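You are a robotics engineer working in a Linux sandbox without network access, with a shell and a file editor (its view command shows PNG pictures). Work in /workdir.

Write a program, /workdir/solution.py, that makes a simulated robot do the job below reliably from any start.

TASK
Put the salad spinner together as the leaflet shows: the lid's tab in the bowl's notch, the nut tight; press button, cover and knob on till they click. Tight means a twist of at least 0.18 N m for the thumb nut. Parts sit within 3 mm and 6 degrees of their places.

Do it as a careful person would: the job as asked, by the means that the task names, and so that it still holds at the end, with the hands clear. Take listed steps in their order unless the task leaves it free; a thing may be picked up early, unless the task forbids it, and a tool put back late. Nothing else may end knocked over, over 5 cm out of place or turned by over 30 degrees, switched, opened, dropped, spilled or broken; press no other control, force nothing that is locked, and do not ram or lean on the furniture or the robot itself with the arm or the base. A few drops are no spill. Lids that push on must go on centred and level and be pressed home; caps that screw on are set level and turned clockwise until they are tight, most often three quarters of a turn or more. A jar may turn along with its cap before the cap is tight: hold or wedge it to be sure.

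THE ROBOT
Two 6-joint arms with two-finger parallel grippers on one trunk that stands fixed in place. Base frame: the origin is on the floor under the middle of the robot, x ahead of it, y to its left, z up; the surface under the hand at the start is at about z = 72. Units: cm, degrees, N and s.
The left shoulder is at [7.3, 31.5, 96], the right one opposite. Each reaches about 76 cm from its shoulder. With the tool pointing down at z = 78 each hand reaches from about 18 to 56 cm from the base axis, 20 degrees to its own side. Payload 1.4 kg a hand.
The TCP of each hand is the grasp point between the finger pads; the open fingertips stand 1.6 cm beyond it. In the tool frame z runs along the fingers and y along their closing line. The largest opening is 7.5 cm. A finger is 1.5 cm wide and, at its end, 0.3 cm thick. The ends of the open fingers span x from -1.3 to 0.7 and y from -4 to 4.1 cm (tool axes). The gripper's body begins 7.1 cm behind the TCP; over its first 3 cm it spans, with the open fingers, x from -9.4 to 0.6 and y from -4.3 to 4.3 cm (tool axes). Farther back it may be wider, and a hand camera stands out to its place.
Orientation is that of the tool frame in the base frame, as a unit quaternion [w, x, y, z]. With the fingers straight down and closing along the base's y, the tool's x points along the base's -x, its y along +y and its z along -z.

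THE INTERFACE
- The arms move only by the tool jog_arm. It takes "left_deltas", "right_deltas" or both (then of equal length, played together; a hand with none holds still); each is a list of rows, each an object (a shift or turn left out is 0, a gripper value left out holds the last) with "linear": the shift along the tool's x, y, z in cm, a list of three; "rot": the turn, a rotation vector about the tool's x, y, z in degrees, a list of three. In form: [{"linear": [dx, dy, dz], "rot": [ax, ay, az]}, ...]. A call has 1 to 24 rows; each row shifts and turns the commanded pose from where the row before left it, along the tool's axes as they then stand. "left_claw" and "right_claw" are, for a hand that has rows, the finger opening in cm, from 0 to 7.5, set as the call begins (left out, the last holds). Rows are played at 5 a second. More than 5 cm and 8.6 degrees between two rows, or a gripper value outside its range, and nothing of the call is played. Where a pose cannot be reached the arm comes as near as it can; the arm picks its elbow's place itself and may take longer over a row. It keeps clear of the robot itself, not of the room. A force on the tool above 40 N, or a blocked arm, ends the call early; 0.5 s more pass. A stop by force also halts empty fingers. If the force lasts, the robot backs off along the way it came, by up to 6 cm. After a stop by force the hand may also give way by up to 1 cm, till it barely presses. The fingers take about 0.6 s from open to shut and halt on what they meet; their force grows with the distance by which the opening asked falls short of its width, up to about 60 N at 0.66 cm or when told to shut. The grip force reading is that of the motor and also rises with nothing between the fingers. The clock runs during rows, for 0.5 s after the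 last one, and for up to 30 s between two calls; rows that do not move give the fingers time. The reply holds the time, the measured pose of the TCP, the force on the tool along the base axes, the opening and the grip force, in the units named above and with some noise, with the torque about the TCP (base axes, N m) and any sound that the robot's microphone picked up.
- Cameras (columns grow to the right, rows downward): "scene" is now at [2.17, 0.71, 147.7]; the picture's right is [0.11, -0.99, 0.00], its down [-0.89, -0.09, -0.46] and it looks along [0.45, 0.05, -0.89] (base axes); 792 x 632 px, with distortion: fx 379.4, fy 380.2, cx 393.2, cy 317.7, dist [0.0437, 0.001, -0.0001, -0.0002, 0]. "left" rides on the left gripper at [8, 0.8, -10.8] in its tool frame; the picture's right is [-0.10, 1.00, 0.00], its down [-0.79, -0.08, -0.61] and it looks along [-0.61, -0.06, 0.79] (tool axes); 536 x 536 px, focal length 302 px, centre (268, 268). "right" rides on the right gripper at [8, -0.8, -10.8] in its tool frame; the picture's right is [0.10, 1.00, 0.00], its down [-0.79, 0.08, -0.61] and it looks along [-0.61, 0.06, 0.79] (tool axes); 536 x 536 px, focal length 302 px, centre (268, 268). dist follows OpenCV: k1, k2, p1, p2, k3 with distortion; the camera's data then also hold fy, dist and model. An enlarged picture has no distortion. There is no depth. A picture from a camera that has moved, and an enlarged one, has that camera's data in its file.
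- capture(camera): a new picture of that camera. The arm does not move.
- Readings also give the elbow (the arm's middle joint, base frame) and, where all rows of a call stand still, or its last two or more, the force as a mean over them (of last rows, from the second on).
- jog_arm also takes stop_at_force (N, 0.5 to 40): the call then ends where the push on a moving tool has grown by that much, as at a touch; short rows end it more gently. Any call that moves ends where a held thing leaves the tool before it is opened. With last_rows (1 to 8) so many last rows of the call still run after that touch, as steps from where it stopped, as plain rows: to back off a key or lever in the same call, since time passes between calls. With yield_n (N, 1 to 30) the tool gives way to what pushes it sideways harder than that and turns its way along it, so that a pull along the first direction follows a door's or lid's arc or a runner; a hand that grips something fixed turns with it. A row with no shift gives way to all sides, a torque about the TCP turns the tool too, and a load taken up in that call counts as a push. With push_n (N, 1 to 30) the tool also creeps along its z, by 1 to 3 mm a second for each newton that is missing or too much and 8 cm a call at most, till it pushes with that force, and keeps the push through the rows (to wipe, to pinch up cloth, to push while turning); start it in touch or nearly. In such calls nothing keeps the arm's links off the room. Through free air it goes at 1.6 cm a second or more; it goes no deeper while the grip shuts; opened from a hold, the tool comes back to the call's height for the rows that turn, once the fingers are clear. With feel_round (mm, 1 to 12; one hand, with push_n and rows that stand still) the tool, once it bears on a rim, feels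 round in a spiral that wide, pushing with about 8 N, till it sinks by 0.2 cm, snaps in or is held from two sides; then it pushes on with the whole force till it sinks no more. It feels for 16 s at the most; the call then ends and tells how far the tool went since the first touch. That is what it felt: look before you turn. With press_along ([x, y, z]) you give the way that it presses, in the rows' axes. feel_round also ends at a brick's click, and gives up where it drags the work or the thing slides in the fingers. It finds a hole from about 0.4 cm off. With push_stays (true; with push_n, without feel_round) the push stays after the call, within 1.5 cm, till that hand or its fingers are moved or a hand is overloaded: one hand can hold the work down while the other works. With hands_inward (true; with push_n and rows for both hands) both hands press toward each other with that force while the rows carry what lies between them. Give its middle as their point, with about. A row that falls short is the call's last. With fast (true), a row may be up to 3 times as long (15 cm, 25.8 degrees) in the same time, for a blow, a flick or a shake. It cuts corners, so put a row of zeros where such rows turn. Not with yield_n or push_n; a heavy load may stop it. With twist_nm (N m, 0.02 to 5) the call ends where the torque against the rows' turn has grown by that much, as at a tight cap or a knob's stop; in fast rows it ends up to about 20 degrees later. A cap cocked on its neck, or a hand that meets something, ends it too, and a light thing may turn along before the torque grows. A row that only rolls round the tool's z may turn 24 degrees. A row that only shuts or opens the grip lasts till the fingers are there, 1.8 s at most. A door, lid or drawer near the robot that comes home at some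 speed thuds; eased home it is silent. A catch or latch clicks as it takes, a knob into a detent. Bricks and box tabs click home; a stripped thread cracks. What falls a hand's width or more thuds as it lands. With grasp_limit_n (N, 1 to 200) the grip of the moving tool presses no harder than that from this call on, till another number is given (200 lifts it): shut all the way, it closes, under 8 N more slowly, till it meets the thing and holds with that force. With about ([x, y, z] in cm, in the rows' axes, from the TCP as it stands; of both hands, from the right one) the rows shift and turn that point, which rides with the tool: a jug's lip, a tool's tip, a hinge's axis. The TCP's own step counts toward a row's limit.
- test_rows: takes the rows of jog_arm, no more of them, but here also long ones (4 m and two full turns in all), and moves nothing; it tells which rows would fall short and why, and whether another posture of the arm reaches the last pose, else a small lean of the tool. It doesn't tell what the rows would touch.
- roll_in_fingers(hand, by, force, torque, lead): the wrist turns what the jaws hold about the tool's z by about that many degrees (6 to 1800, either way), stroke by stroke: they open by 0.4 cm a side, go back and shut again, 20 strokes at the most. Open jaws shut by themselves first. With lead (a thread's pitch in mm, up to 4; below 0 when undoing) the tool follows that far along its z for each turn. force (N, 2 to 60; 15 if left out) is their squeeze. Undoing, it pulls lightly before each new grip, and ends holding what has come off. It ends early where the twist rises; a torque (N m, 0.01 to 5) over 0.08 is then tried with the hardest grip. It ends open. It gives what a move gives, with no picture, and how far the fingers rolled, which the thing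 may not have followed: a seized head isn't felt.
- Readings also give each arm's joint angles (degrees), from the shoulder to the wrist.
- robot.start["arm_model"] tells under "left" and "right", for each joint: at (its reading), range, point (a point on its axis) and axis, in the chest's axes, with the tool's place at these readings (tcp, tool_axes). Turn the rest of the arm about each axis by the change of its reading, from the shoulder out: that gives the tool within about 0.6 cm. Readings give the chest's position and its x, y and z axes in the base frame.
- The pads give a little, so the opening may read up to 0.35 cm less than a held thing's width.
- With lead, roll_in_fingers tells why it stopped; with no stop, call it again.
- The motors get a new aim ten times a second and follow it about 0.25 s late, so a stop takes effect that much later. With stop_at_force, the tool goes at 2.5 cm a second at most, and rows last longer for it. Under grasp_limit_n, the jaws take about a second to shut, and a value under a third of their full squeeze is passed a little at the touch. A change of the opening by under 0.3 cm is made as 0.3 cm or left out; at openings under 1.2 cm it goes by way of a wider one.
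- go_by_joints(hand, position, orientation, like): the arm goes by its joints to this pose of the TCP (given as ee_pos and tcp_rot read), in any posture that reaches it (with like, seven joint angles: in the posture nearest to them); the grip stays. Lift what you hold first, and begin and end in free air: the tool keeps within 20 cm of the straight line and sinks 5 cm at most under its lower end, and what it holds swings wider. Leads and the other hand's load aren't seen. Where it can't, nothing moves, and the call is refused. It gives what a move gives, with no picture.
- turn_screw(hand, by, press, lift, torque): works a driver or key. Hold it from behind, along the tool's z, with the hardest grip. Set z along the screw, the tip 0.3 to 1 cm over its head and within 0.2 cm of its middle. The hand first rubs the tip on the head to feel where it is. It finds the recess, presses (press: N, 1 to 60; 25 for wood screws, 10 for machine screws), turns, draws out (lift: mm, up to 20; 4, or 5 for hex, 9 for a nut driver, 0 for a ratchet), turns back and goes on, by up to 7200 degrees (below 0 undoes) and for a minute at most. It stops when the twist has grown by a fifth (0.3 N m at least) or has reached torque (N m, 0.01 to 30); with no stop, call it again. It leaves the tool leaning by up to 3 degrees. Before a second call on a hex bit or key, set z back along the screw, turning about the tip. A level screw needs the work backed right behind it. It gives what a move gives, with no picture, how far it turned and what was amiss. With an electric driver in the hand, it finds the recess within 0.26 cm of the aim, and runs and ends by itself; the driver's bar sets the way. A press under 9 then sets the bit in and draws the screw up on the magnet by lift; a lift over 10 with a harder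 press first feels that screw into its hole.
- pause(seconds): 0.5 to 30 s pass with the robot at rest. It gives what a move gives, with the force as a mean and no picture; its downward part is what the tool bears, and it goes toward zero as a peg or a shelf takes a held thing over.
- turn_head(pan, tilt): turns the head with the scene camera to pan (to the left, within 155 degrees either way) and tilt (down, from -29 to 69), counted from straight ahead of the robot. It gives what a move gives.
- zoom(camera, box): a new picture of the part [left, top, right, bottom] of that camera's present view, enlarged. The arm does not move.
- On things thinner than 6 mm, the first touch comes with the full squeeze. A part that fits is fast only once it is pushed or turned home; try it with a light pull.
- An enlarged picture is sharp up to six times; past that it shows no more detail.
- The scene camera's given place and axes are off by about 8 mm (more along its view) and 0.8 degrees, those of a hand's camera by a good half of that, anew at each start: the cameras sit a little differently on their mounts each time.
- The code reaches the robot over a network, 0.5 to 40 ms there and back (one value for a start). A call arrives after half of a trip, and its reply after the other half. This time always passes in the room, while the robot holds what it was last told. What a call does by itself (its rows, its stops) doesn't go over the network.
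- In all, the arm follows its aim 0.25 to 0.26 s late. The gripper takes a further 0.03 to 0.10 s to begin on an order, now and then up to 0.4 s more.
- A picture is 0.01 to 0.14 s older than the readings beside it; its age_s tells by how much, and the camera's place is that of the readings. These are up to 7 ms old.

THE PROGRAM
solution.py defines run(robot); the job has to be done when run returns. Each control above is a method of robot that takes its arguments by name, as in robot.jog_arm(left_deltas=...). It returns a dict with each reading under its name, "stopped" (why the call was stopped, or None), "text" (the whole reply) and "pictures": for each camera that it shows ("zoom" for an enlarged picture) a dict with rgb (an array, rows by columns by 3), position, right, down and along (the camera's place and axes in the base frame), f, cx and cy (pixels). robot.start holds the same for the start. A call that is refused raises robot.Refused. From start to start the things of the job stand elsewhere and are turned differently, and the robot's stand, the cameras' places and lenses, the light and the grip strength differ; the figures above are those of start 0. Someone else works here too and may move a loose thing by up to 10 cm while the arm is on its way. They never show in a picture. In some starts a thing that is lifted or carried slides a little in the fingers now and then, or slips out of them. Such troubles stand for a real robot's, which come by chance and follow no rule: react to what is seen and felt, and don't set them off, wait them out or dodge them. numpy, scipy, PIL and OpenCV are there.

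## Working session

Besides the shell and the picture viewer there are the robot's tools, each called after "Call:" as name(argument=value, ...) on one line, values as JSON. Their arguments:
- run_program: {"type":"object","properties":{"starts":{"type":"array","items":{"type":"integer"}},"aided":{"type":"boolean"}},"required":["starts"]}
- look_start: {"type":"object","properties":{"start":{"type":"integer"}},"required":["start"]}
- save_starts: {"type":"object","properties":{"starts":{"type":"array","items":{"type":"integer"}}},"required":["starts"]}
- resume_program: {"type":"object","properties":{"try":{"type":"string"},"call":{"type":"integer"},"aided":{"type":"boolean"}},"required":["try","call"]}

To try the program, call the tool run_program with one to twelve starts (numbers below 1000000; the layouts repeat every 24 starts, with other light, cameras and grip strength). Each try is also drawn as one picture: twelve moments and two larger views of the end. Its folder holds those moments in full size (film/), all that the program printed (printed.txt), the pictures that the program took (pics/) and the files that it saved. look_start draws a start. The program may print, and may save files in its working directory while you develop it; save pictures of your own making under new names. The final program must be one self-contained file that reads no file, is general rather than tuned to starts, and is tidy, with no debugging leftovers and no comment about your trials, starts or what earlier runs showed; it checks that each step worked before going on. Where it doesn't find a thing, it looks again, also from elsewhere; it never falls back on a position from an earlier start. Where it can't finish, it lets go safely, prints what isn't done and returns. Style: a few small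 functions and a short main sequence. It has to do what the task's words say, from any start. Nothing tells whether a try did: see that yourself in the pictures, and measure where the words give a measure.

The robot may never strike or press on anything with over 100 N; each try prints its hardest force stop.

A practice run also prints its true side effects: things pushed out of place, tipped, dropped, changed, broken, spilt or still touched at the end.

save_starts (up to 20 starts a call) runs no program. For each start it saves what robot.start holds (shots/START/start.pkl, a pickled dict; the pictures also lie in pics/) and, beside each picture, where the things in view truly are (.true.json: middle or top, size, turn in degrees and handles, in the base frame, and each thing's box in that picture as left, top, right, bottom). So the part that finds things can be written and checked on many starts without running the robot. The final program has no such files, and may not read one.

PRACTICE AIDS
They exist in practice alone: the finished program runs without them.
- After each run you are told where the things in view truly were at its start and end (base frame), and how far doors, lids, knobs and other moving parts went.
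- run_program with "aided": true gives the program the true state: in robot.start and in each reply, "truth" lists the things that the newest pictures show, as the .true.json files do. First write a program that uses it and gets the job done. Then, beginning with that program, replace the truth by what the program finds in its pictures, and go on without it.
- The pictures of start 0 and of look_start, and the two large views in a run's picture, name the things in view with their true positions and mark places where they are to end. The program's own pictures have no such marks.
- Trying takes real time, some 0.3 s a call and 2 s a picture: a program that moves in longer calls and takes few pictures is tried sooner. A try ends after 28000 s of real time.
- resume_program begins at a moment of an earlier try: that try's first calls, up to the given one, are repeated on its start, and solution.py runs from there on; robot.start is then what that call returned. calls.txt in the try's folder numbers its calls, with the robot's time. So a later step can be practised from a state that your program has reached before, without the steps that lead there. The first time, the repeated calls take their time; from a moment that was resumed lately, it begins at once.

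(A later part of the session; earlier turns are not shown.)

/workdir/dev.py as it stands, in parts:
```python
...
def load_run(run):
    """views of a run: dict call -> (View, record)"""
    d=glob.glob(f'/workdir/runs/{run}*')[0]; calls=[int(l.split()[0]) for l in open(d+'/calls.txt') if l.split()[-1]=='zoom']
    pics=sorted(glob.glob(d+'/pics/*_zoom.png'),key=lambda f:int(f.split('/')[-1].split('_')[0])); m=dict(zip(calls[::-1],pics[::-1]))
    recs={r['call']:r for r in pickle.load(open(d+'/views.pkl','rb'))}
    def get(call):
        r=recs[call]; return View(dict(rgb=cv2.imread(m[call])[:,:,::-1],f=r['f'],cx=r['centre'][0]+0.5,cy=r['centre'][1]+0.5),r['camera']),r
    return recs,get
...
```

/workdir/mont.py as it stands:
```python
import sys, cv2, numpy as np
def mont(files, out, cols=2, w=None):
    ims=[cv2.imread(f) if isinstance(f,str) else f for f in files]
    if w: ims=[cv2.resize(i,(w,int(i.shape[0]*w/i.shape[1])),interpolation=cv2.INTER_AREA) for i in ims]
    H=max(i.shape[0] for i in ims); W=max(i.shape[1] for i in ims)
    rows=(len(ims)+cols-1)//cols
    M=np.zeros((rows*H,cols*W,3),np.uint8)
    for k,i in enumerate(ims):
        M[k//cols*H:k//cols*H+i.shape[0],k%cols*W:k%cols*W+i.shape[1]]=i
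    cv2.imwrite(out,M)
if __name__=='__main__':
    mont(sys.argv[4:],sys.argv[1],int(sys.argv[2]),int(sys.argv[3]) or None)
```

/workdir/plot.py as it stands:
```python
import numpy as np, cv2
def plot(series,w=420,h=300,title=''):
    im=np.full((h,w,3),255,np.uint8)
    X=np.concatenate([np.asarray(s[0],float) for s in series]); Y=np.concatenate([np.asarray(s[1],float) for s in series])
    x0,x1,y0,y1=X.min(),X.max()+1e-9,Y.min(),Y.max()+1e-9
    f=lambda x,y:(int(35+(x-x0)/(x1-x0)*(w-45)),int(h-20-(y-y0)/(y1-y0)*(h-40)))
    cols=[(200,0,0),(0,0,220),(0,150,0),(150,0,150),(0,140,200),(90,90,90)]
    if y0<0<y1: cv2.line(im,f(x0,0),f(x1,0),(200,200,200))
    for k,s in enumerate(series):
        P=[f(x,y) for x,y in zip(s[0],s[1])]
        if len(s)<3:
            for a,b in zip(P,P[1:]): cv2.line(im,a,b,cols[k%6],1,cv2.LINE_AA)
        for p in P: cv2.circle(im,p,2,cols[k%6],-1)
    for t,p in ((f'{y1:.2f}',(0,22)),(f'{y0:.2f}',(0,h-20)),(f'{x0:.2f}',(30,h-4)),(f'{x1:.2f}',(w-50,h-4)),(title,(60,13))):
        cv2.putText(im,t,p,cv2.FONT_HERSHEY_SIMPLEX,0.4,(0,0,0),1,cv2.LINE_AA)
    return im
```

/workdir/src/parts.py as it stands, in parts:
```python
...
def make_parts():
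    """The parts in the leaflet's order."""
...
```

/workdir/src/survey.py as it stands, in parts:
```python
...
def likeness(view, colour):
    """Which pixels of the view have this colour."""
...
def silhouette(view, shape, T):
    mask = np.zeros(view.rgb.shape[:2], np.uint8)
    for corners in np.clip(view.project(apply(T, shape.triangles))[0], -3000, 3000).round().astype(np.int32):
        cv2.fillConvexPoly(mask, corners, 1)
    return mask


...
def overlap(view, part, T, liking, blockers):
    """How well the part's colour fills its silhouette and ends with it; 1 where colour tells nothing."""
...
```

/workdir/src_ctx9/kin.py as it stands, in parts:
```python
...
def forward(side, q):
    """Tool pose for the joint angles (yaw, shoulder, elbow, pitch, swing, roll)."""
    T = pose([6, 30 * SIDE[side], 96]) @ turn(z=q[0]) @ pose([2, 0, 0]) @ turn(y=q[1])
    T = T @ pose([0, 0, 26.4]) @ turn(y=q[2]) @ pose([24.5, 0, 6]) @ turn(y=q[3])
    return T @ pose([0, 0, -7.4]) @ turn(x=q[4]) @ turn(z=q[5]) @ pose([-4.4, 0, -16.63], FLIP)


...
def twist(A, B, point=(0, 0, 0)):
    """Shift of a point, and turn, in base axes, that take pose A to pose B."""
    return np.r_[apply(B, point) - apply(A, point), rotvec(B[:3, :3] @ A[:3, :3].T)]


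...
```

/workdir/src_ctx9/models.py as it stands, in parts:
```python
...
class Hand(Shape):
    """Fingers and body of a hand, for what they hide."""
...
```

```bash
cd /workdir && cat > an44.py <<'E'
from dev import *
import sys
for run,a,b in (('044_start2',568,571),('044_start2',651,653),('049_start0',596,598),('051_start30',1002,1004),('051_start30',1097,1099),('051_start39',0,0)):
    m=pickle.load(open(f'/workdir/runs/{run}/moves.pkl','rb'))
    for r in m:
        if a<=r['call']<=b:
            T=forward(r['side'],r['q']); A=forward(r['side'],r['aim']); w=twist(T,A)
            print(run,r['call'],r['side'][0],'aim-q',(r['aim']-r['q']).round(1),'q',r['q'].round(0),'dist %.2f ang %.1f'%(np.linalg.norm(w[:3]),np.linalg.norm(w[3:])),w[:3].round(1),'F',r['ft_force'],r['t'] if 't' in r else '')
E
python an44.py; sed -n 1,123p src/debug.py
```

```text
044_start2 568 r aim-q [ 0.1  7.9  4.7  8.4 -8.7  0. ] q [ 23.  57. -33. -50.  45.  51.] dist 13.42 ang 22.7 [ -6.1  -4.9 -10.9] F [0.4, -0.2, 20.5] 
044_start2 569 r aim-q [  0.1   9.4   5.7  10.  -10.6   0. ] q [ 23.  57. -33. -50.  45.  51.] dist 15.86 ang 27.1 [ -7.6  -6.  -12.6] F [2.4, -0.1, 24.3] 
044_start2 570 r aim-q [  0.1  10.3   6.6  11.5 -12.5   0.1] q [ 23.  58. -33. -50.  45.  51.] dist 17.76 ang 30.9 [ -9.   -7.2 -13.5] F [2.6, 1.4, 25.8] 
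044_start2 571 r aim-q [  0.2  13.5   7.1  14.2 -14.9  -0. ] q [ 23.  56. -33. -51.  45.  51.] dist 21.60 ang 37.7 [-10.9  -8.7 -16.5] F [-1.8, -1.0, 3.3] 
044_start2 651 r aim-q [ 0.   8.2  4.5  8.3 -7.4 -0.2] q [ 24.  58. -36. -47.  40.  52.] dist 13.36 ang 22.4 [ -6.3  -4.9 -10.7] F [1.5, 0.5, 20.1] 
044_start2 652 r aim-q [-0.   9.7  5.4  9.9 -9.1 -0.2] q [ 24.  58. -36. -47.  40.  52.] dist 15.76 ang 26.7 [ -7.8  -6.1 -12.3] F [-0.8, 0.1, 23.4] 
044_start2 653 r aim-q [  0.1  12.2   6.3  12.4 -11.4  -0.3] q [ 24.  57. -36. -47.  40.  52.] dist 19.22 ang 32.9 [ -9.6  -7.6 -14.8] F [-2.4, -0.8, 3.1] 
049_start0 596 l aim-q [-0.1  9.7  4.7  5.1 10.6  0.4] q [-16.  64. -49. -26. -43. -69.] dist 13.60 ang 22.4 [ -6.1   4.7 -11.3] F [-4.5, 3.1, 24.7] 
049_start0 597 l aim-q [-0.1 10.6  5.4  5.9 12.5  0.5] q [-16.  64. -48. -25. -43. -69.] dist 15.05 ang 25.4 [ -7.1   5.5 -12.1] F [-4.2, 1.1, 27.3] 
049_start0 598 l aim-q [-0.2 12.4  7.7  7.  15.5  0.7] q [-16.  64. -50. -26. -44. -69.] dist 18.44 ang 31.5 [ -9.    6.8 -14.6] F [4.4, -0.4, 3.8] 
051_start30 1002 r aim-q [ -0.    8.7   4.9   5.3 -14.5  -0. ] q [  15.   60.  -34.  -34.   29. -102.] dist 14.33 ang 23.7 [ -6.   -5.2 -11.9] F [-2.6, -0.6, 21.6] 
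051_start30 1003 r aim-q [ -0.    9.6   5.4   6.  -16.6   0. ] q [  15.   60.  -34.  -34.   29. -102.] dist 15.95 ang 26.7 [ -6.9  -6.  -13. ] F [0.0, 0.8, 25.3] 
051_start30 1004 r aim-q [ -0.   10.1   6.    6.6 -18.6   0. ] q [  15.   61.  -34.  -34.   29. -102.] dist 17.19 ang 29.3 [ -7.8  -6.9 -13.7] F [3.5, 2.0, 27.6] 
051_start30 1097 r aim-q [  0.    8.7   4.6   5.4 -14.3  -0.2] q [  15.   60.  -34.  -34.   29. -103.] dist 14.18 ang 23.6 [ -6.   -5.1 -11.8] F [-0.5, -0.5, 22.9] 
051_start30 1098 r aim-q [  0.    9.6   5.2   6.1 -16.5  -0.2] q [  15.   60.  -34.  -34.   29. -103.] dist 15.82 ang 26.6 [ -6.9  -6.  -12.9] F [-0.8, 0.3, 24.6] 
051_start30 1099 r aim-q [ -0.   10.1   5.9   6.7 -18.4  -0.2] q [  15.   61.  -34.  -34.   29. -103.] dist 17.11 ang 29.3 [ -7.8  -6.8 -13.6] F [2.1, 1.0, 25.8] 
import pickle, time, base64, os, traceback
np.set_printoptions(precision=2, suppress=True, linewidth=220)
DBG = dict(level=LEVEL_VALUE, t=0.0, calls=0, views=[], moves=[], robot=None, t0=time.time(), stop=STOP_VALUE, log=open('log.txt', 'w'))


def dbg(*args, level=1):
    if level <= DBG['level']:
        print('%4d %4.0f' % (DBG['calls'], DBG['t']), *[('%.2f' % a if isinstance(a, float) else a) for a in args], flush=True, file=DBG['log'])


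def dbg_pose(T):
    return '(%.2f %.2f %.2f t%.1f y%.1f)' % (*T[:3, 3], tilt(T), yaw_of(T))


def dbg_reply(arm, reply):
    DBG['moves'].append(dict(call=DBG['calls'], side=arm.side, aim=inverse(arm.side, arm.aim), q=arm.q, load=arm.load and arm.load.name,
                             **{k[len(arm.side) + 1:]: v for k, v in reply.items() if k.startswith(arm.side + '_')}))


def dbg_view(name, view, items, blockers=(), only=True):
    if not only:
        return
    small = view.rgb[:, :, ::-1].copy()
    for n, (sh, T) in enumerate(items):
        P, _ = outline(view, sh, T, [x for m, x in enumerate(items) if m != n] + list(blockers), 350)
        for u in view.project(apply(T, P))[0]:
            cv2.circle(small, (int(u[0] * 16), int(u[1] * 16)), 12, [(255, 0, 0), (255, 0, 255), (255, 255, 0), (0, 0, 255)][n % 4], -1, cv2.LINE_AA, 4)
    text = '%d %s' % (DBG['calls'], name)
    cv2.putText(small, text, (3, 18), 0, 0.6, (0, 0, 0), 3); cv2.putText(small, text, (3, 18), 0, 0.6, (255, 255, 255), 1)
    cv2.imwrite('v%04d_%s.jpg' % (DBG['calls'], name.split(':')[0].replace(' ', '_')), small, [1, 80])
    names = {id(s): n for n, s in SHAPES.items()}
    DBG['views'].append(dict(call=DBG['calls'], name=name, camera=view.camera, f=view.f, centre=view.centre, items=[(names.get(id(s)), T) for s, T in items],
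                             blockers=[(names.get(id(s)), T) for s, T in blockers], arms=[(a.pose, a.opening, a.q) for a in DBG['job'].arms]))


def dbg_truth(*names):
    found = ['%s %s t%s y%s' % (t['name'].split()[-1], t['centre'], t.get('tilt'), t.get('yaw')) for t in DBG['robot'].last.get('truth', []) if any(n in t['name'] for n in names)]
    if found:
        dbg('   TRUTH', ' | '.join(found))


class DbgRobot:
    def __init__(self, robot, start=None):
        self._r, self.start, self.Refused, self.last = robot, start or robot.start, robot.Refused, robot.start

    def __getattr__(self, name):
        f = getattr(self._r, name)

        def call(**kw):
            DBG['calls'] += 1
            r = self.last = f(**kw)
            DBG['t'] = r.get('t', DBG['t'])
            known = ('t:', 'left_', 'right_', 'chest', 'head pan', 'truth')
            extra = [l[:200] for l in r['text'].splitlines() if l.strip() and not l.startswith(known) and not any(w in l for w in ('joints allow', 'stops so far', 'of its own'))]
            if extra:
                dbg('   REPLY', name, extra)
            return r
        return call


def dbg_checkpoint(job, name, move=None):
    start = dict(DBG['robot'].start)
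    start['pictures'] = {k: {**v, 'rgb': v['rgb'].shape} for k, v in start['pictures'].items()}
    start.pop('truth', None); start.pop('arm_model', None); start['text'] = ''
    simple = lambda o: {k: v for k, v in vars(o).items() if k not in ('robot', 'camera', 'reply', 'move', 'load') and isinstance(v, (np.ndarray, float, int, bool, str, type(None)))}
    state = dict(start=start, calls=DBG['calls'], head=(job.head.pose, job.head.camera.f, job.head.camera.centre, job.head.camera.size), arms=[simple(a) for a in job.arms],
                 parts={n: dict(pose=p.pose, placed=p.placed, fast=p.fast, tight=p.tight) for n, p in job.parts.items()}, name=name,
                 move=move and (move.arm.load.name, move.arm.side, move.grip, move.width, move.goal, move.start, move.home))
    pickle.dump(state, open('ck_%s.pkl' % name.replace(' ', '_'), 'wb'))
    dbg('== checkpoint', name, 'real %.0f' % (time.time() - DBG['t0']), 'cpu %.0f' % time.process_time())
    if name.replace(' ', '_') == DBG['stop']:
        raise KeyboardInterrupt


def dbg_begin(job):
    DBG['job'] = job


def dbg_main(run_job):
    def run(robot):
        try:
            if RESUME_VALUE:
                state = pickle.loads(base64.b64decode(RESUME_VALUE))
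                start = state['start']
                start['pictures'] = {k: {**v, 'rgb': np.zeros(v['rgb'], np.uint8)} for k, v in start['pictures'].items()}
                r = DBG['robot'] = DbgRobot(robot, start)
                DBG['calls'] = state['calls']
                job = Job(r)
                job.head = Head.__new__(Head)
                job.head.camera = Camera(r, 'scene', start['pictures']['scene'])
                job.head.pose, job.head.camera.f, job.head.camera.centre, job.head.camera.size = state['head']
                for a, s in zip(job.arms, state['arms']):
                    vars(a).update(s)
                for n, s in state['parts'].items():
                    vars(job.parts[n]).update(s)
                DBG['job'] = job
                job.bowl.placed = True
                job.move = None
                if state.get('move'):
                    n, side, grip, width, goal, start, home = state['move']
                    arm = job.arms[side == 'right']
                    arm.load, job.move = job.parts[n], Move(0, arm, grip, width, start, goal, home)
                    arm.move = job.move
                    if 'experiment' not in globals():
                        job.put(arm.load, job.move) if home else job.lay(arm.load, arm, goal)
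                        job.park(arm)
                        dbg_checkpoint(job, n)
                (experiment if 'experiment' in globals() else Job.assemble)(job)
            else:
                DBG['robot'] = DbgRobot(robot)
                run_job(DBG['robot'])
        except KeyboardInterrupt:
            print('stopped early')
        except Exception:
            print(traceback.format_exc()[-300:]); dbg(traceback.format_exc())
        finally:
            pickle.dump(DBG['views'], open('views.pkl', 'wb'))
            pickle.dump(DBG['moves'], open('moves.pkl', 'wb'))
            print('real time %.0f s, cpu %.0f s, calls %d' % (time.time() - DBG['t0'], time.process_time(), DBG['calls']))
    return run


run = dbg_main(run)
```

```bash
cd /workdir && for s in 55 35 38; do echo == $s; grep -n "bush" runs/051_start$s/log.txt | grep -v PECK | cut -c1-190 | head -12; done; echo; grep "small gear" runs/051_start38/log.txt | cut -c1-190 | head -20
```

```text
== 55
12:  27   10   find bush [40.5  6.  73.2] 0.93 (40.42 5.82 72.85 t0.3 y-0.5)
205: 236  231   refind bush 0.93 (40.50 5.83 72.68 t0.3 y-0.4)
206: 236  231   plan bush right home cost 0.45 q [ 46.99  45.83  12.33 -96.06  -2.3   -3.77] [ 21.73  36.95   2.59 -77.18  -4.4   -6.7 ] grip [-0.47 -0.47  1.99]
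207: 241  244   sight bush 0.82 (40.20 5.87 72.84 t0.6 y4.0) [-0.45  0.02  0.44  0.19  0.45  0.  ]
208: 245  248   sight bush 0.21 (39.50 6.22 72.00 t11.3 y-0.1) [-0.7   0.34 -0.84  8.52 -7.39 -0.13]
209: 245  248   MISHAP bush it is not where it was
211: 250  257   refind bush 0.09 (39.42 7.07 72.36 t1.9 y-0.5)
212: 252  257   find bush [48.6  9.  73.2] 0.93 (48.34 8.96 72.72 t0.2 y1.3)
213: 252  257   plan bush left home cost 0.58 q [ -24.36   40.36   32.44 -122.39   -5.51   -1.9 ] [-39.72  56.84 -28.47 -77.72  -5.66  -2.02] grip [-0.76  0.44  1.86]
214: 257  268   sight bush 0.79 (47.48 8.79 72.67 t0.5 y5.7) [-1.05 -0.2   0.27  0.32  0.46  0.  ]
215: 261  272   sight bush 0.77 (47.44 8.82 72.70 t0.5 y2.3) [-0.03  0.02  0.03  0.04  0.01 -0.  ]
218: 264  274   sight bush 0.68 (47.48 8.76 72.72 t0.4 y-1.5) [ 0.04 -0.06  0.02 -0.07 -0.09 -0.  ]
== 35
13:  28   12   find bush [ 39.9 -49.8  73.2] 0.38 (39.04 -48.52 73.79 t9.4 y-0.1)
14:  29   12   find bush [37.8 14.1 73.2] 0.97 (37.46 14.06 72.14 t0.2 y-0.0)
244: 264  265   refind bush 0.97 (37.41 14.04 72.23 t0.3 y0.1)
245: 264  265   plan bush left home cost 0.26 q [ -29.07   25.61   54.23 -117.7    -0.35   -1.23] [-32.77  51.64 -23.99 -65.07  -6.43 -10.49] grip [-0.57  0.33  1.99]
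246: 268  275   sight bush 0.80 (37.10 14.21 71.98 t0.4 y4.0) [-0.23  0.2  -0.42  0.48 -0.22 -0.  ]
247: 272  279   sight bush 0.06 (37.55 14.46 72.73 t2.1 y4.0) [ 0.44  0.25  0.75 -1.93  1.3   0.01]
248: 272  279   MISHAP bush it is not where it was
250: 277  287   refind bush 0.06 (37.84 13.22 72.43 t4.6 y0.2)
251: 279  287   find bush [33.6 18.6 73.2] 0.96 (33.63 18.59 72.38 t0.5 y-0.9)
252: 279  287   plan bush right home cost 0.54 q [ 62.74  51.45   0.33 -91.96  -0.24  -3.51] [ 32.23  43.57  -9.22 -73.9   -8.01 -14.23] grip [-0.33 -0.57  1.99]
253: 284  301   sight bush 0.81 (34.53 19.12 72.37 t0.6 y-0.1) [ 0.91  0.54 -0.04  0.1   0.13 -0.  ]
254: 288  305   sight bush 0.75 (34.69 19.19 72.58 t0.6 y-3.6) [ 0.16  0.06  0.21  0.22 -0.1  -0.  ]
== 38
13:  28   10   find bush [47.4 29.4 73.2] 0.90 (47.23 29.25 72.80 t0.2 y-0.5)
188: 223  226   refind bush 0.88 (47.36 29.33 72.60 t0.4 y-3.2)
189: 223  226   plan bush left home cost 0.74 q [   1.15   34.14   48.82 -130.67   -4.53   -4.44] [-39.59  59.25 -32.6  -73.74  -6.26  -6.31] grip [-0.88  0.    1.86]
190: 227  236   sight bush 0.77 (46.01 28.98 72.68 t0.7 y-3.1) [-1.46 -0.43  0.27  0.44  0.86  0.  ]
191: 231  240   sight bush 0.70 (45.95 28.91 72.68 t0.7 y-3.5) [-0.06 -0.07  0.    0.05 -0.05 -0.  ]
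195: 235  242   sight bush 0.39 (45.91 28.94 72.74 t0.6 y1.4) [-0.04  0.03  0.06 -0.2   0.07  0.  ]
196: 235  242   MISHAP bush it is not where it was
198: 239  248   refind bush 0.90 (47.01 29.10 73.16 t0.4 y-5.5)
199: 239  248   plan bush left home cost 1.14 q [  -6.7    34.44   44.65 -121.76   19.71   22.13] [-39.59  59.24 -32.58 -73.75  -6.26  -6.32] grip [-0.76 -0.44  1.86]
200: 243  257   sight bush 0.81 (45.91 29.02 72.69 t0.9 y-0.2) [-1.54 -0.37  0.29  1.14  0.35 -0.01]
201: 247  262   sight bush 0.74 (45.89 28.99 72.73 t0.9 y-3.6) [-0.02 -0.03  0.04 -0.01 -0.05 -0.  ]
204: 250  264   sight bush 0.70 (45.93 29.03 72.79 t0.8 y-5.7) [ 0.04  0.04  0.05 -0.05 -0.08 -0.  ]

  30   10   find small gear [40.5  9.  73.2] 0.78 (40.39 9.06 72.78 t0.1 y-13.6)
 295  308   refind small gear 0.63 (40.48 9.09 72.60 t0.2 y-13.5)
 297  308   find small gear [40.5  9.  73.2] 0.63 (40.38 9.06 72.80 t0.1 y76.4)
 299  308   find small gear [40.5  9.  73.2] 0.63 (40.38 9.06 72.80 t0.1 y76.4)
 303  316   find small gear [39.6  9.  73.2] 0.55 (39.37 8.86 72.77 t0.6 y-12.9)
 307  320   find small gear [39.   9.  73.2] 0.65 (39.00 8.84 72.65 t1.0 y77.2)
 311  325   find small gear [ 51.6 -77.7  73.2] 0.17 (51.69 -75.35 72.64 t21.4 y33.2)
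 312  325   find small gear [39.3  8.7 73.2] 0.67 (39.40 8.96 72.91 t0.8 y-12.9)
 313  325   find small gear [ 58.2 -77.1  73.2] 0.18 (55.28 -74.14 73.56 t22.1 y83.8)
 314  325   find small gear [ 56.1 -77.1  73.2] 0.19 (53.24 -76.41 72.07 t20.8 y14.3)
 315  325   find small gear [ 62.1 -76.8  73.2] 0.17 (61.20 -78.84 71.50 t19.6 y60.9)
 324  345   find small gear [39.6  9.3 73.2] 0.83 (39.61 8.84 73.03 t1.1 y-12.9)
 326  350   plan small gear right home cost 0.25 q [ 53.89  49.8    5.3  -89.48 -12.05 -16.41] [ 21.74  36.24   1.96 -75.22  -5.18  -4.9 ] grip [-0.47 -0.47  1.71]
 331  361   sight small gear 0.79 (40.51 8.69 73.16 t0.7 y-13.4) [ 0.81 -0.75  0.73 -0.01 -0.43 -0.46]
 335  365   sight small gear 0.83 (40.68 8.64 73.22 t0.6 y-13.7) [ 0.17 -0.05  0.07 -0.05 -0.09 -0.29]
 339  368   sight small gear 0.83 (40.60 8.86 73.34 t0.5 y-13.4) [-0.08  0.22  0.11  0.15 -0.1   0.26]
 347  376   MISHAP small gear it has slipped
 364  395   refind small gear 0.62 (40.62 9.23 72.91 t0.1 y-12.9)
 366  395   find small gear [40.5  9.3 73.2] 0.62 (40.63 9.23 72.89 t0.1 y-12.9)
 368  395   find small gear [40.8  9.3 73.2] 0.63 (40.68 9.24 72.80 t0.0 y-12.9)
```

```bash
cd /workdir && ls runs/051_start38/ | grep "^v0\(23[15]\|295\|303\|307\|324\|339\|34[0-9]\|36\|37\|38\|39\|40\)" ; awk '$1>=339 && $1<=420' runs/051_start38/log.txt | grep -v "   step\|  peck" | cut -c1-170 | head -50; cat show.py
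```

```text
v0231_sight_bush.jpg
v0235_sight_bush.jpg
v0295_refind_small_gear.jpg
v0303_find_small_gear.jpg
v0307_find_small_gear.jpg
v0324_find_small_gear.jpg
v0339_sight_small_gear.jpg
v0347_load_small_gear.jpg
v0363_track_lid.jpg
v0364_refind_small_gear.jpg
v0366_find_small_gear.jpg
v0368_find_small_gear.jpg
v0372_find_small_gear.jpg
v0376_find_small_gear.jpg
v0380_find_small_gear.jpg
v0387_sight_small_gear.jpg
v0391_sight_small_gear.jpg
v0395_sight_small_gear.jpg
v0401_load_small_gear.jpg
v0404_held_small_gear.jpg
v0407_held_small_gear.jpg
v0409_held_small_gear.jpg
 339  368   sight small gear 0.83 (40.60 8.86 73.34 t0.5 y-13.4) [-0.08  0.22  0.11  0.15 -0.1   0.26]
 342  371   at grip [ 0.16 -0.02 -0.05  0.07 -0.51  0.17]
 344  374   gripped 2.50 want 2.60 [ 0.28  0.02 -0.02  0.08 -0.8   0.21]
 347  376   held 0.27 [ -0.06   0.2    0.19  -3.76  -1.16 -10.84] opening 2.50
 347  376   MISHAP small gear it has slipped
 355  383   laid (40.67 9.14 73.18 t0.3 y-13.3) lowest 73.17
 363  395   track lid 0.84 [-0.    0.    0.   -0.09  0.05 -0.  ]
 364  395   refind small gear 0.62 (40.62 9.23 72.91 t0.1 y-12.9)
 366  395   find small gear [40.5  9.3 73.2] 0.62 (40.63 9.23 72.89 t0.1 y-12.9)
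 368  395   find small gear [40.8  9.3 73.2] 0.63 (40.68 9.24 72.80 t0.0 y-12.9)
 372  404   find small gear [39.6  9.3 73.2] 0.55 (39.64 9.02 72.80 t0.6 y-12.4)
 376  409   find small gear [39.3  9.3 73.2] 0.62 (39.35 9.03 72.66 t0.9 y-12.1)
 380  415   find small gear [39.6  9.  73.2] 0.69 (39.70 9.12 72.90 t0.8 y77.8)
 382  422   plan small gear right home cost 0.31 q [ 53.38  49.07   7.34 -91.88 -11.41 -15.36] [ 21.74  36.24   1.96 -75.22  -5.18  -4.91] grip [-0.47  0.47  1.71]
 387  432   sight small gear 0.79 (40.80 8.90 73.13 t0.7 y77.2) [ 0.94 -0.19  0.72 -0.84  0.07 -0.61]
 391  436   sight small gear 0.83 (41.01 8.90 73.29 t0.5 y77.1) [ 0.21 -0.01  0.16  0.13 -0.22 -0.12]
 395  439   sight small gear 0.84 (40.94 8.97 73.34 t0.5 y77.1) [-0.07  0.08  0.05  0.11  0.05  0.06]
 396  440   at grip [-0.14 -0.03 -0.08  0.44  0.08  0.3 ]
 398  444   gripped 2.46 want 2.60 [-0.17 -0.03 -0.14  0.47  0.19  0.41]
 401  445   held 0.81 [-0.01  0.09  0.1   0.1  -0.04  0.07] opening 2.46
 401  445 == checkpoint held small gear real 543 cpu 90
 404  451   lid 0.82 [ 0.18 -0.16 -0.   -0.16  0.77  0.27]
 407  453   lid 0.65 [ 0.08 -0.    0.03 -0.18 -0.11 -0.01]
 407  453   held 0.78 [ 0.   -0.   -0.   -0.11  0.28 -0.  ] opening 2.46
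 407  453   align [-0.19  0.07  0.25 -0.18  0.18 -0.08]
 409  454   lid 0.66 [-0.04  0.07  0.08 -0.01 -0.    0.03]
 409  454   held 0.81 [ 0.01  0.   -0.    0.01  0.03  0.01] opening 2.46
 409  454   align [ 0.29 -0.05  0.36 -0.54 -0.88  0.4 ]
 411  455   lid 0.66 [-0.02 -0.01 -0.04  0.12  0.09 -0.06]
 411  455   held 0.80 [ 0.    0.   -0.    0.01 -0.02  0.  ] opening 2.46
 411  455   align [ 0.03 -0.03 -0.   -0.46  0.08  0.21]
 416  458   lid 0.60 [ 0.03 -0.02  0.03  0.03 -0.03 -0.02]
 416  458   held 0.78 [-0.   -0.   -0.    0.02 -0.04  0.02] opening 2.46
 416  458   PECK small gear 1.55 to [-0.15 -0.01  0.74 -0.36 -0.11  0.17]
 419  460   lid 0.61 [-0.01  0.01  0.02  0.02 -0.09 -0.05]
 419  460   held 0.80 [-0.    0.    0.    0.03 -0.01  0.07] opening 2.46
 419  460   down [ 0.08 -0.02  0.01 -0.32 -0.07  0.29]
 419  460 == checkpoint down small gear real 560 cpu 92
"""python show.py RUN pattern|from-to [cols] [size]: montage of annotated views"""
import sys,glob,cv2,re
from mont import mont
run=glob.glob(f'/workdir/runs/{sys.argv[1]}*')[0]; fs=[]
for pat in sys.argv[2].split(','):
    m=re.fullmatch(r'(\d+)(?:-(\d+))?',pat)
    fs+=[f for f in sorted(glob.glob(run+'/v*.jpg')) if (int(m[1])<=int(f.split('/')[-1][1:5])<=int(m[2] or m[1]) if m else pat in f.split('/')[-1])]
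cols=int(sys.argv[3]) if len(sys.argv)>3 else 4; size=int(sys.argv[4]) if len(sys.argv)>4 else 400
n=cols*(1600//size) if len(sys.argv)<6 else int(sys.argv[5])
if len(fs)>n: fs=[fs[round(i*(len(fs)-1)/(n-1))] for i in range(n)]
ims=[cv2.imread(f) for f in fs]; ims=[cv2.resize(i,None,fx=size/i.shape[1],fy=size/i.shape[1],interpolation=cv2.INTER_AREA) for i in ims]
ims=[cv2.copyMakeBorder(i,0,size-i.shape[0],0,0,0) for i in ims]
mont(ims,'/workdir/v/a.png',cols); print(len(fs))
```

```bash
cd /workdir && python show.py 051_start38 231,235,295,303,324,339,347,401 4 380
```

```text
8
```

View /workdir/v/a.png

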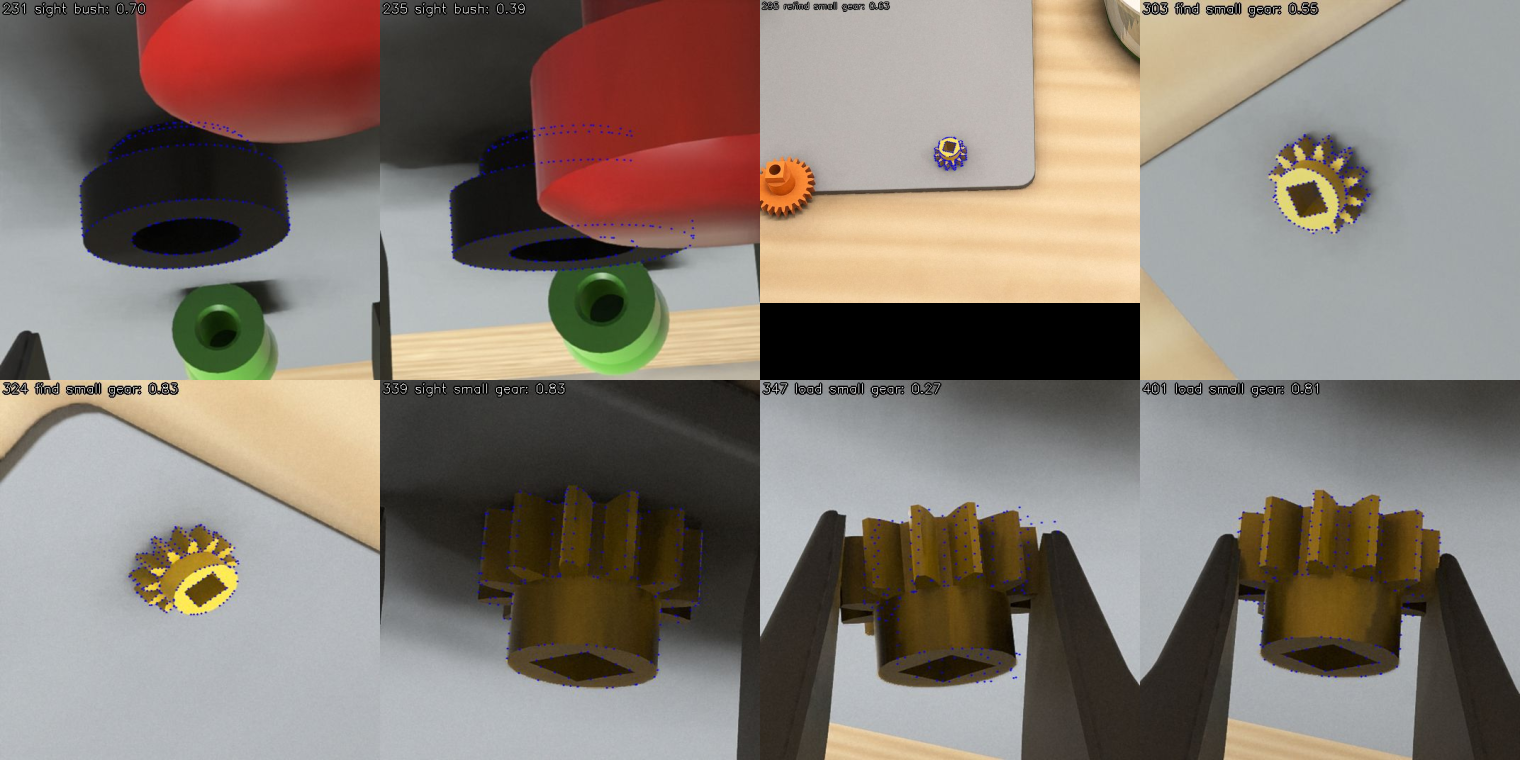

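```bash
cd /workdir && cat dev.py | head -70; cat > an45.py <<'E'
from dev import *
from multiprocessing import Pool
P=make_parts()
def one(d):
    run=d[5:]; recs,get=load_run(run); out={}
    for c,r in recs.items():
        w=r['name'].split(':')
        if w[0].startswith(('find','refind','sight','load')) and float(w[1])>0.5:
            n=w[0].split(' ',1)[1]
            if P[n].big or P[n].colour=='white': continue
            v,r=get(c); T=r['items'][0][1]; bl=[(Hand(o,0.08),p) for p,o,q in r['arms']] if not w[0].endswith('find '+n) else []
            out.setdefault((n,'find' in w[0]),[]).append(overlap(v,P[n],T,likeness(v,P[n].colour),bl))
    return run[4:]+' '+' '.join('%s%s %.2f'%(n[:5],'' if f else '*',min(x)) for (n,f),x in sorted(out.items()))
if __name__=='__main__':
    with Pool(2) as p:
        for l in p.map(one,sorted(glob.glob('runs/05[01]_start*')+glob.glob('runs/049_start*'))): print(l)
E
python an45.py
```

```text
import pickle,sys,glob,json,time,os
_src=lambda *n:exec(compile(''.join(open(f'/workdir/src/{k}.py').read() for k in n),'src','exec'),globals())
_src('kin','vis')
from mont import mont
from plot import plot
np.set_printoptions(precision=2,suppress=True,linewidth=200)
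def draw(view,items,blockers=(),k=1.0,txt=None,flip=False,gain=1.0):
    im=cv2.resize(np.clip(view.rgb[:,:,::-1]*float(gain),0,255).astype(np.uint8),None,fx=k,fy=k,interpolation=cv2.INTER_CUBIC if k>1 else cv2.INTER_AREA)
    for n,(sh,T) in enumerate(items):
        P,_=outline(view,sh,T,[x for m,x in enumerate(items) if m!=n]+list(blockers),900)
        for u in (view.project(apply(T,P))[0]+0.5)*k-0.5: cv2.circle(im,(int(u[0]*16),int(u[1]*16)),10,[(255,0,0),(255,0,255),(255,255,0),(0,0,255)][n%4],-1,cv2.LINE_AA,4)
    if flip: im=im[::-1,::-1].copy()
    if txt: cv2.putText(im,txt,(3,14),0,0.45,(0,0,0),3); cv2.putText(im,txt,(3,14),0,0.45,(255,255,255),1)
    return im
def surveys(): return {int(f.split('start')[1].split('/')[0]):pickle.load(open(f,'rb')) for f in sorted(glob.glob('/workdir/runs/01[012]_start*/log.pkl'))}

NAMES={'bowl':'spinner bowl','basket':'spinner basket','drive plate':'drive plate','lid':'spinner lid','bush':'bearing bush','small gear':'small gear','large gear':'large gear','button':'brake button','cover':'gear cover','crank':'crank arm','nut':'thumb nut','knob':'crank knob'}
ORI={'crank':(-2.6,0,-1.3),'lid':(0,0.2,-2.25),'drive plate':(0,0,-1.55)}
def true_poses(n,t):
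    o=pose(ORI.get(n,(0,0,-t['size'][2]/2))); y=t.get('yaw',-90)
    if not t.get('tilt'): return [pose(t['centre'])@turn(z=y)@o]
    out=[]
    for a in range(0,360,15):
        R=turn(z=a)@turn(y=t['tilt']); b=np.arange(0,360,2.0)
        e=[abs(wrap(np.degrees(np.arctan2(*(R@turn(z=k))[1::-1,0]))-y)) for k in b]
        out.append(pose(t['centre'])@R@turn(z=b[np.argmin(e)])@o)
    return out
def load_run(run):
    """views of a run: dict call -> (View, record)"""
    d=glob.glob(f'/workdir/runs/{run}*')[0]; calls=[int(l.split()[0]) for l in open(d+'/calls.txt') if l.split()[-1]=='zoom']
    pics=sorted(glob.glob(d+'/pics/*_zoom.png'),key=lambda f:int(f.split('/')[-1].split('_')[0])); m=dict(zip(calls[::-1],pics[::-1]))
    recs={r['call']:r for r in pickle.load(open(d+'/views.pkl','rb'))}
    def get(call):
        r=recs[call]; return View(dict(rgb=cv2.imread(m[call])[:,:,::-1],f=r['f'],cx=r['centre'][0]+0.5,cy=r['centre'][1]+0.5),r['camera']),r
    return recs,get
def state(run,name): return pickle.load(open(glob.glob(f'/workdir/runs/{run}*/ck_{name}.pkl')[0],'rb'))
def dp(T): return '(%.2f %.2f %.2f t%.1f y%.1f)' % (*T[:3, 3], tilt(T), yaw_of(T))
_src('models','parts','survey','arm','plan')
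start0 bush* 0.84 bush 1.00 butto* 1.00 butto 1.00 cover* 1.00 cover 1.00 knob* 0.98 knob 1.00 large* 1.00 large 1.00 nut* 1.00 nut 1.00 small* 0.97 small 1.00
start10 bush* 1.00 bush 1.00 butto 1.00 cover 1.00 knob 1.00 large 1.00 nut 1.00 small 1.00
start4 bush* 1.00 bush 1.00 butto 1.00 cover 1.00 knob 1.00 large 1.00 nut 1.00 small 1.00
start7 bush 1.00 butto 1.00 cover 1.00 knob 1.00 large 1.00 nut 1.00 small 1.00
start28 bush* 1.00 bush 1.00 butto* 1.00 butto 1.00 cover* 1.00 cover 1.00 knob* 0.84 knob 1.00 large* 1.00 large 1.00 nut* 1.00 nut 1.00 small* 0.95 small 1.00
start29 bush* 0.46 bush 1.00 butto* 1.00 butto 1.00 cover* 1.00 cover 1.00 knob 1.00 large* 0.92 large 1.00 nut 1.00 small* 0.71 small 0.85
start31 bush* 0.82 bush 0.94 butto* 1.00 butto 1.00 cover* 0.91 cover 1.00 knob 1.00 large* 0.92 large 1.00 nut 1.00 small* 1.00 small 1.00
start34 bush* 1.00 bush 1.00 butto* 1.00 butto 1.00 cover* 1.00 cover 1.00 knob* 1.00 knob 1.00 large* 0.54 large 1.00 nut* 1.00 nut 1.00 small* 0.77 small 0.96
start25 bush* 1.00 bush 1.00 butto* 1.00 butto 1.00 cover* 1.00 cover 1.00 knob 1.00 large* 0.99 large 1.00 nut* 1.00 nut 1.00 small* 1.00 small 1.00
start30 bush* 1.00 bush 1.00 butto* 1.00 butto 1.00 cover* 1.00 cover 1.00 knob 1.00 large* 1.00 large 1.00 nut* 1.00 nut 1.00 small* 1.00 small 1.00
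start32 bush* 1.00 bush 1.00 butto* 1.00 butto 1.00 cover* 1.00 cover 1.00 knob 1.00 large* 0.65 large 1.00 nut* 1.00 nut 1.00 small* 1.00 small 1.00
start33 bush 1.00 butto 1.00 cover 1.00 knob 1.00 large 1.00 nut 1.00 small 1.00
start35 bush* 1.00 bush 1.00 butto* 1.00 butto 1.00 cover* 1.00 cover 1.00 knob 1.00 large* 0.85 large 1.00 nut* 1.00 nut 1.00 small* 1.00 small 1.00
start36 bush* 1.00 bush 1.00 butto 1.00 cover 1.00 knob 1.00 large 1.00 nut 1.00 small* 1.00 small 1.00
start37 bush* 1.00 bush 1.00 butto* 1.00 butto 1.00 cover* 1.00 cover 1.00 knob 1.00 large* 1.00 large 1.00 nut* 1.00 nut 1.00 small* 0.95 small 1.00
start38 bush* 0.92 bush 1.00 butto* 0.95 butto 1.00 cover* 0.67 cover 1.00 knob 1.00 large* 0.94 large 1.00 nut* 1.00 nut 1.00 small* 0.98 small 0.51
start39 bush* 0.51 bush 1.00 butto* 1.00 butto 1.00 cover* 1.00 cover 1.00 knob 1.00 large* 1.00 large 1.00 nut* 1.00 nut 1.00 small* 1.00 small 1.00
start40 bush* 1.00 bush 1.00 butto* 1.00 butto 1.00 cover* 1.00 cover 1.00 knob 1.00 large* 1.00 large 1.00 nut* 1.00 nut 1.00 small* 1.00 small 1.00
start53 bush* 1.00 bush 1.00 butto* 1.00 butto 1.00 cover* 1.00 cover 1.00 knob 1.00 large* 1.00 large 1.00 nut* 1.00 nut 1.00 small* 1.00 small 1.00
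start55 bush* 0.97 bush 1.00 butto* 1.00 butto 1.00 cover* 1.00 cover 1.00 knob 1.00 large* 0.88 large 1.00 nut* 0.36 nut 0.91 small* 0.98 small 0.98
```

```bash
cd /workdir && cat > an46.py <<'E'
from dev import *
P=make_parts(); ims=[]
for run,n in (('051_start38','small gear'),('051_start55','nut'),('050_start29','bush'),('050_start34','large gear'),('051_start39','bush'),('051_start32','large gear'),('051_start38','cover'),('050_start29','small gear')):
    recs,get=load_run(run); best=None
    for c,r in recs.items():
        w=r['name'].split(':')
        if w[0].startswith(('find','refind','sight','load')) and float(w[1])>0.5 and w[0].split(' ',1)[1]==n:
            v,r=get(c); T=r['items'][0][1]; bl=[(Hand(o,0.08),p) for p,o,q in r['arms']] if 'find' not in w[0] else []
            o=overlap(v,P[n],T,likeness(v,P[n].colour),bl)
            if not best or o<best[0]: best=(o,v,T,c,r['name'])
    o,v,T,c,nm=best; L=likeness(v,P[n].colour); im=v.rgb[:,:,::-1].copy(); S=silhouette(v,P[n].shape,T)>0
    hsv=cv2.cvtColor(v.smooth/255,cv2.COLOR_RGB2HSV)*[0.5,255,1]; hsv[...,2]/=np.median(hsv[...,2])
    print(run,c,nm,'%.2f'%o,'missed',(S&~L).sum()/S.sum(),np.percentile(hsv[S&~L],[10,50,90],axis=0).round(2).tolist(),'false',(L&~S).sum()/S.sum(), np.percentile(hsv[L&~S],[50],axis=0).round(2).tolist())
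    cs,_=cv2.findContours(L.astype(np.uint8),cv2.RETR_LIST,cv2.CHAIN_APPROX_NONE); cv2.drawContours(im,cs,-1,(255,0,255),1)
    ims.append(cv2.resize(im,(380,380)))
mont(ims,'v/a.png',4)
E
python an46.py
```

```text
Traceback (most recent call last):
  File "/workdir/an46.py", line 13, in <module>
    print(run,c,nm,'%.2f'%o,'missed',(S&~L).sum()/S.sum(),np.percentile(hsv[S&~L],[10,50,90],axis=0).round(2).tolist(),'false',(L&~S).sum()/S.sum(), np.percentile(hsv[L&~S],[50],axis=0).round(2).tolist())
                                                                                                                                                     ~~~~~~~~~~~~~^^^^^^^^^^^^^^^^^^^^^^^
IndexError: index -1 is out of bounds for axis 0 with size 0
```

View /workdir/v/a.png

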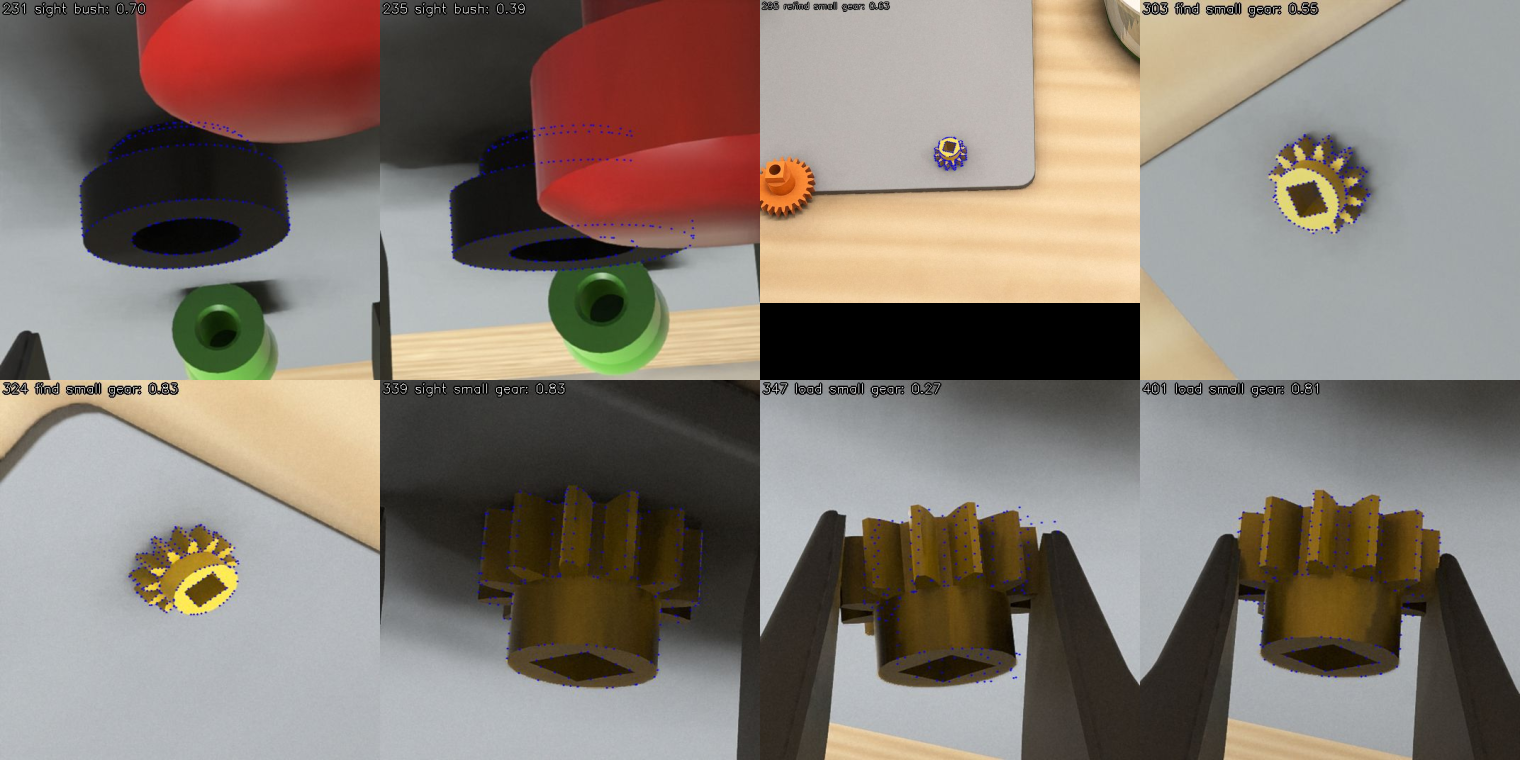

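```bash
cd /workdir && sed -i "s/, np.percentile(hsv\[L&~S\],\[50\],axis=0).round(2).tolist())/)/" an46.py && python an46.py
```

```text
051_start38 372 find small gear: 0.55 0.51 missed 0.7439519158527423 [[18.17, 101.29, 0.43], [24.84, 124.75, 1.18], [27.78, 155.97, 1.32]] false 0.0
051_start55 694 sight nut: 0.51 0.36 missed 0.8853289620743611 [[25.6, 8.42, 0.65], [96.73, 15.39, 0.72], [108.81, 24.21, 0.79]] false 0.11133050194968085
050_start29 285 sight bush: 0.68 0.46 missed 0.7708328822879906 [[9.41, 10.89, 0.83], [16.16, 14.95, 0.91], [23.11, 20.9, 1.05]] false 0.2938145445885384
050_start34 374 load large gear: 0.58 0.54 missed 0.7279419041963578 [[9.09, 108.02, 0.16], [11.28, 199.36, 0.39], [13.6, 237.96, 0.55]] false 0.0
051_start39 240 sight bush: 0.65 0.51 missed 0.7350111820915326 [[21.13, 9.02, 0.64], [39.63, 12.06, 0.84], [48.52, 58.28, 1.02]] false 0.06526275239960194
051_start32 385 sight large gear: 0.61 0.65 missed 0.6020950958891326 [[11.23, 138.72, 0.71], [14.71, 156.62, 1.38], [15.64, 168.79, 1.39]] false 0.0020297699594046007
051_start38 561 load cover: 0.86 0.67 missed 0.5725920709225735 [[48.24, 11.72, 0.2], [52.39, 87.52, 1.19], [55.58, 203.61, 1.25]] false 0.0010025270309457724
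050_start29 381 load small gear: 0.84 0.71 missed 0.5513218537959288 [[19.0, 96.55, 0.3], [22.04, 139.71, 0.67], [29.99, 241.13, 1.26]] false 0.0033606452438868263
```

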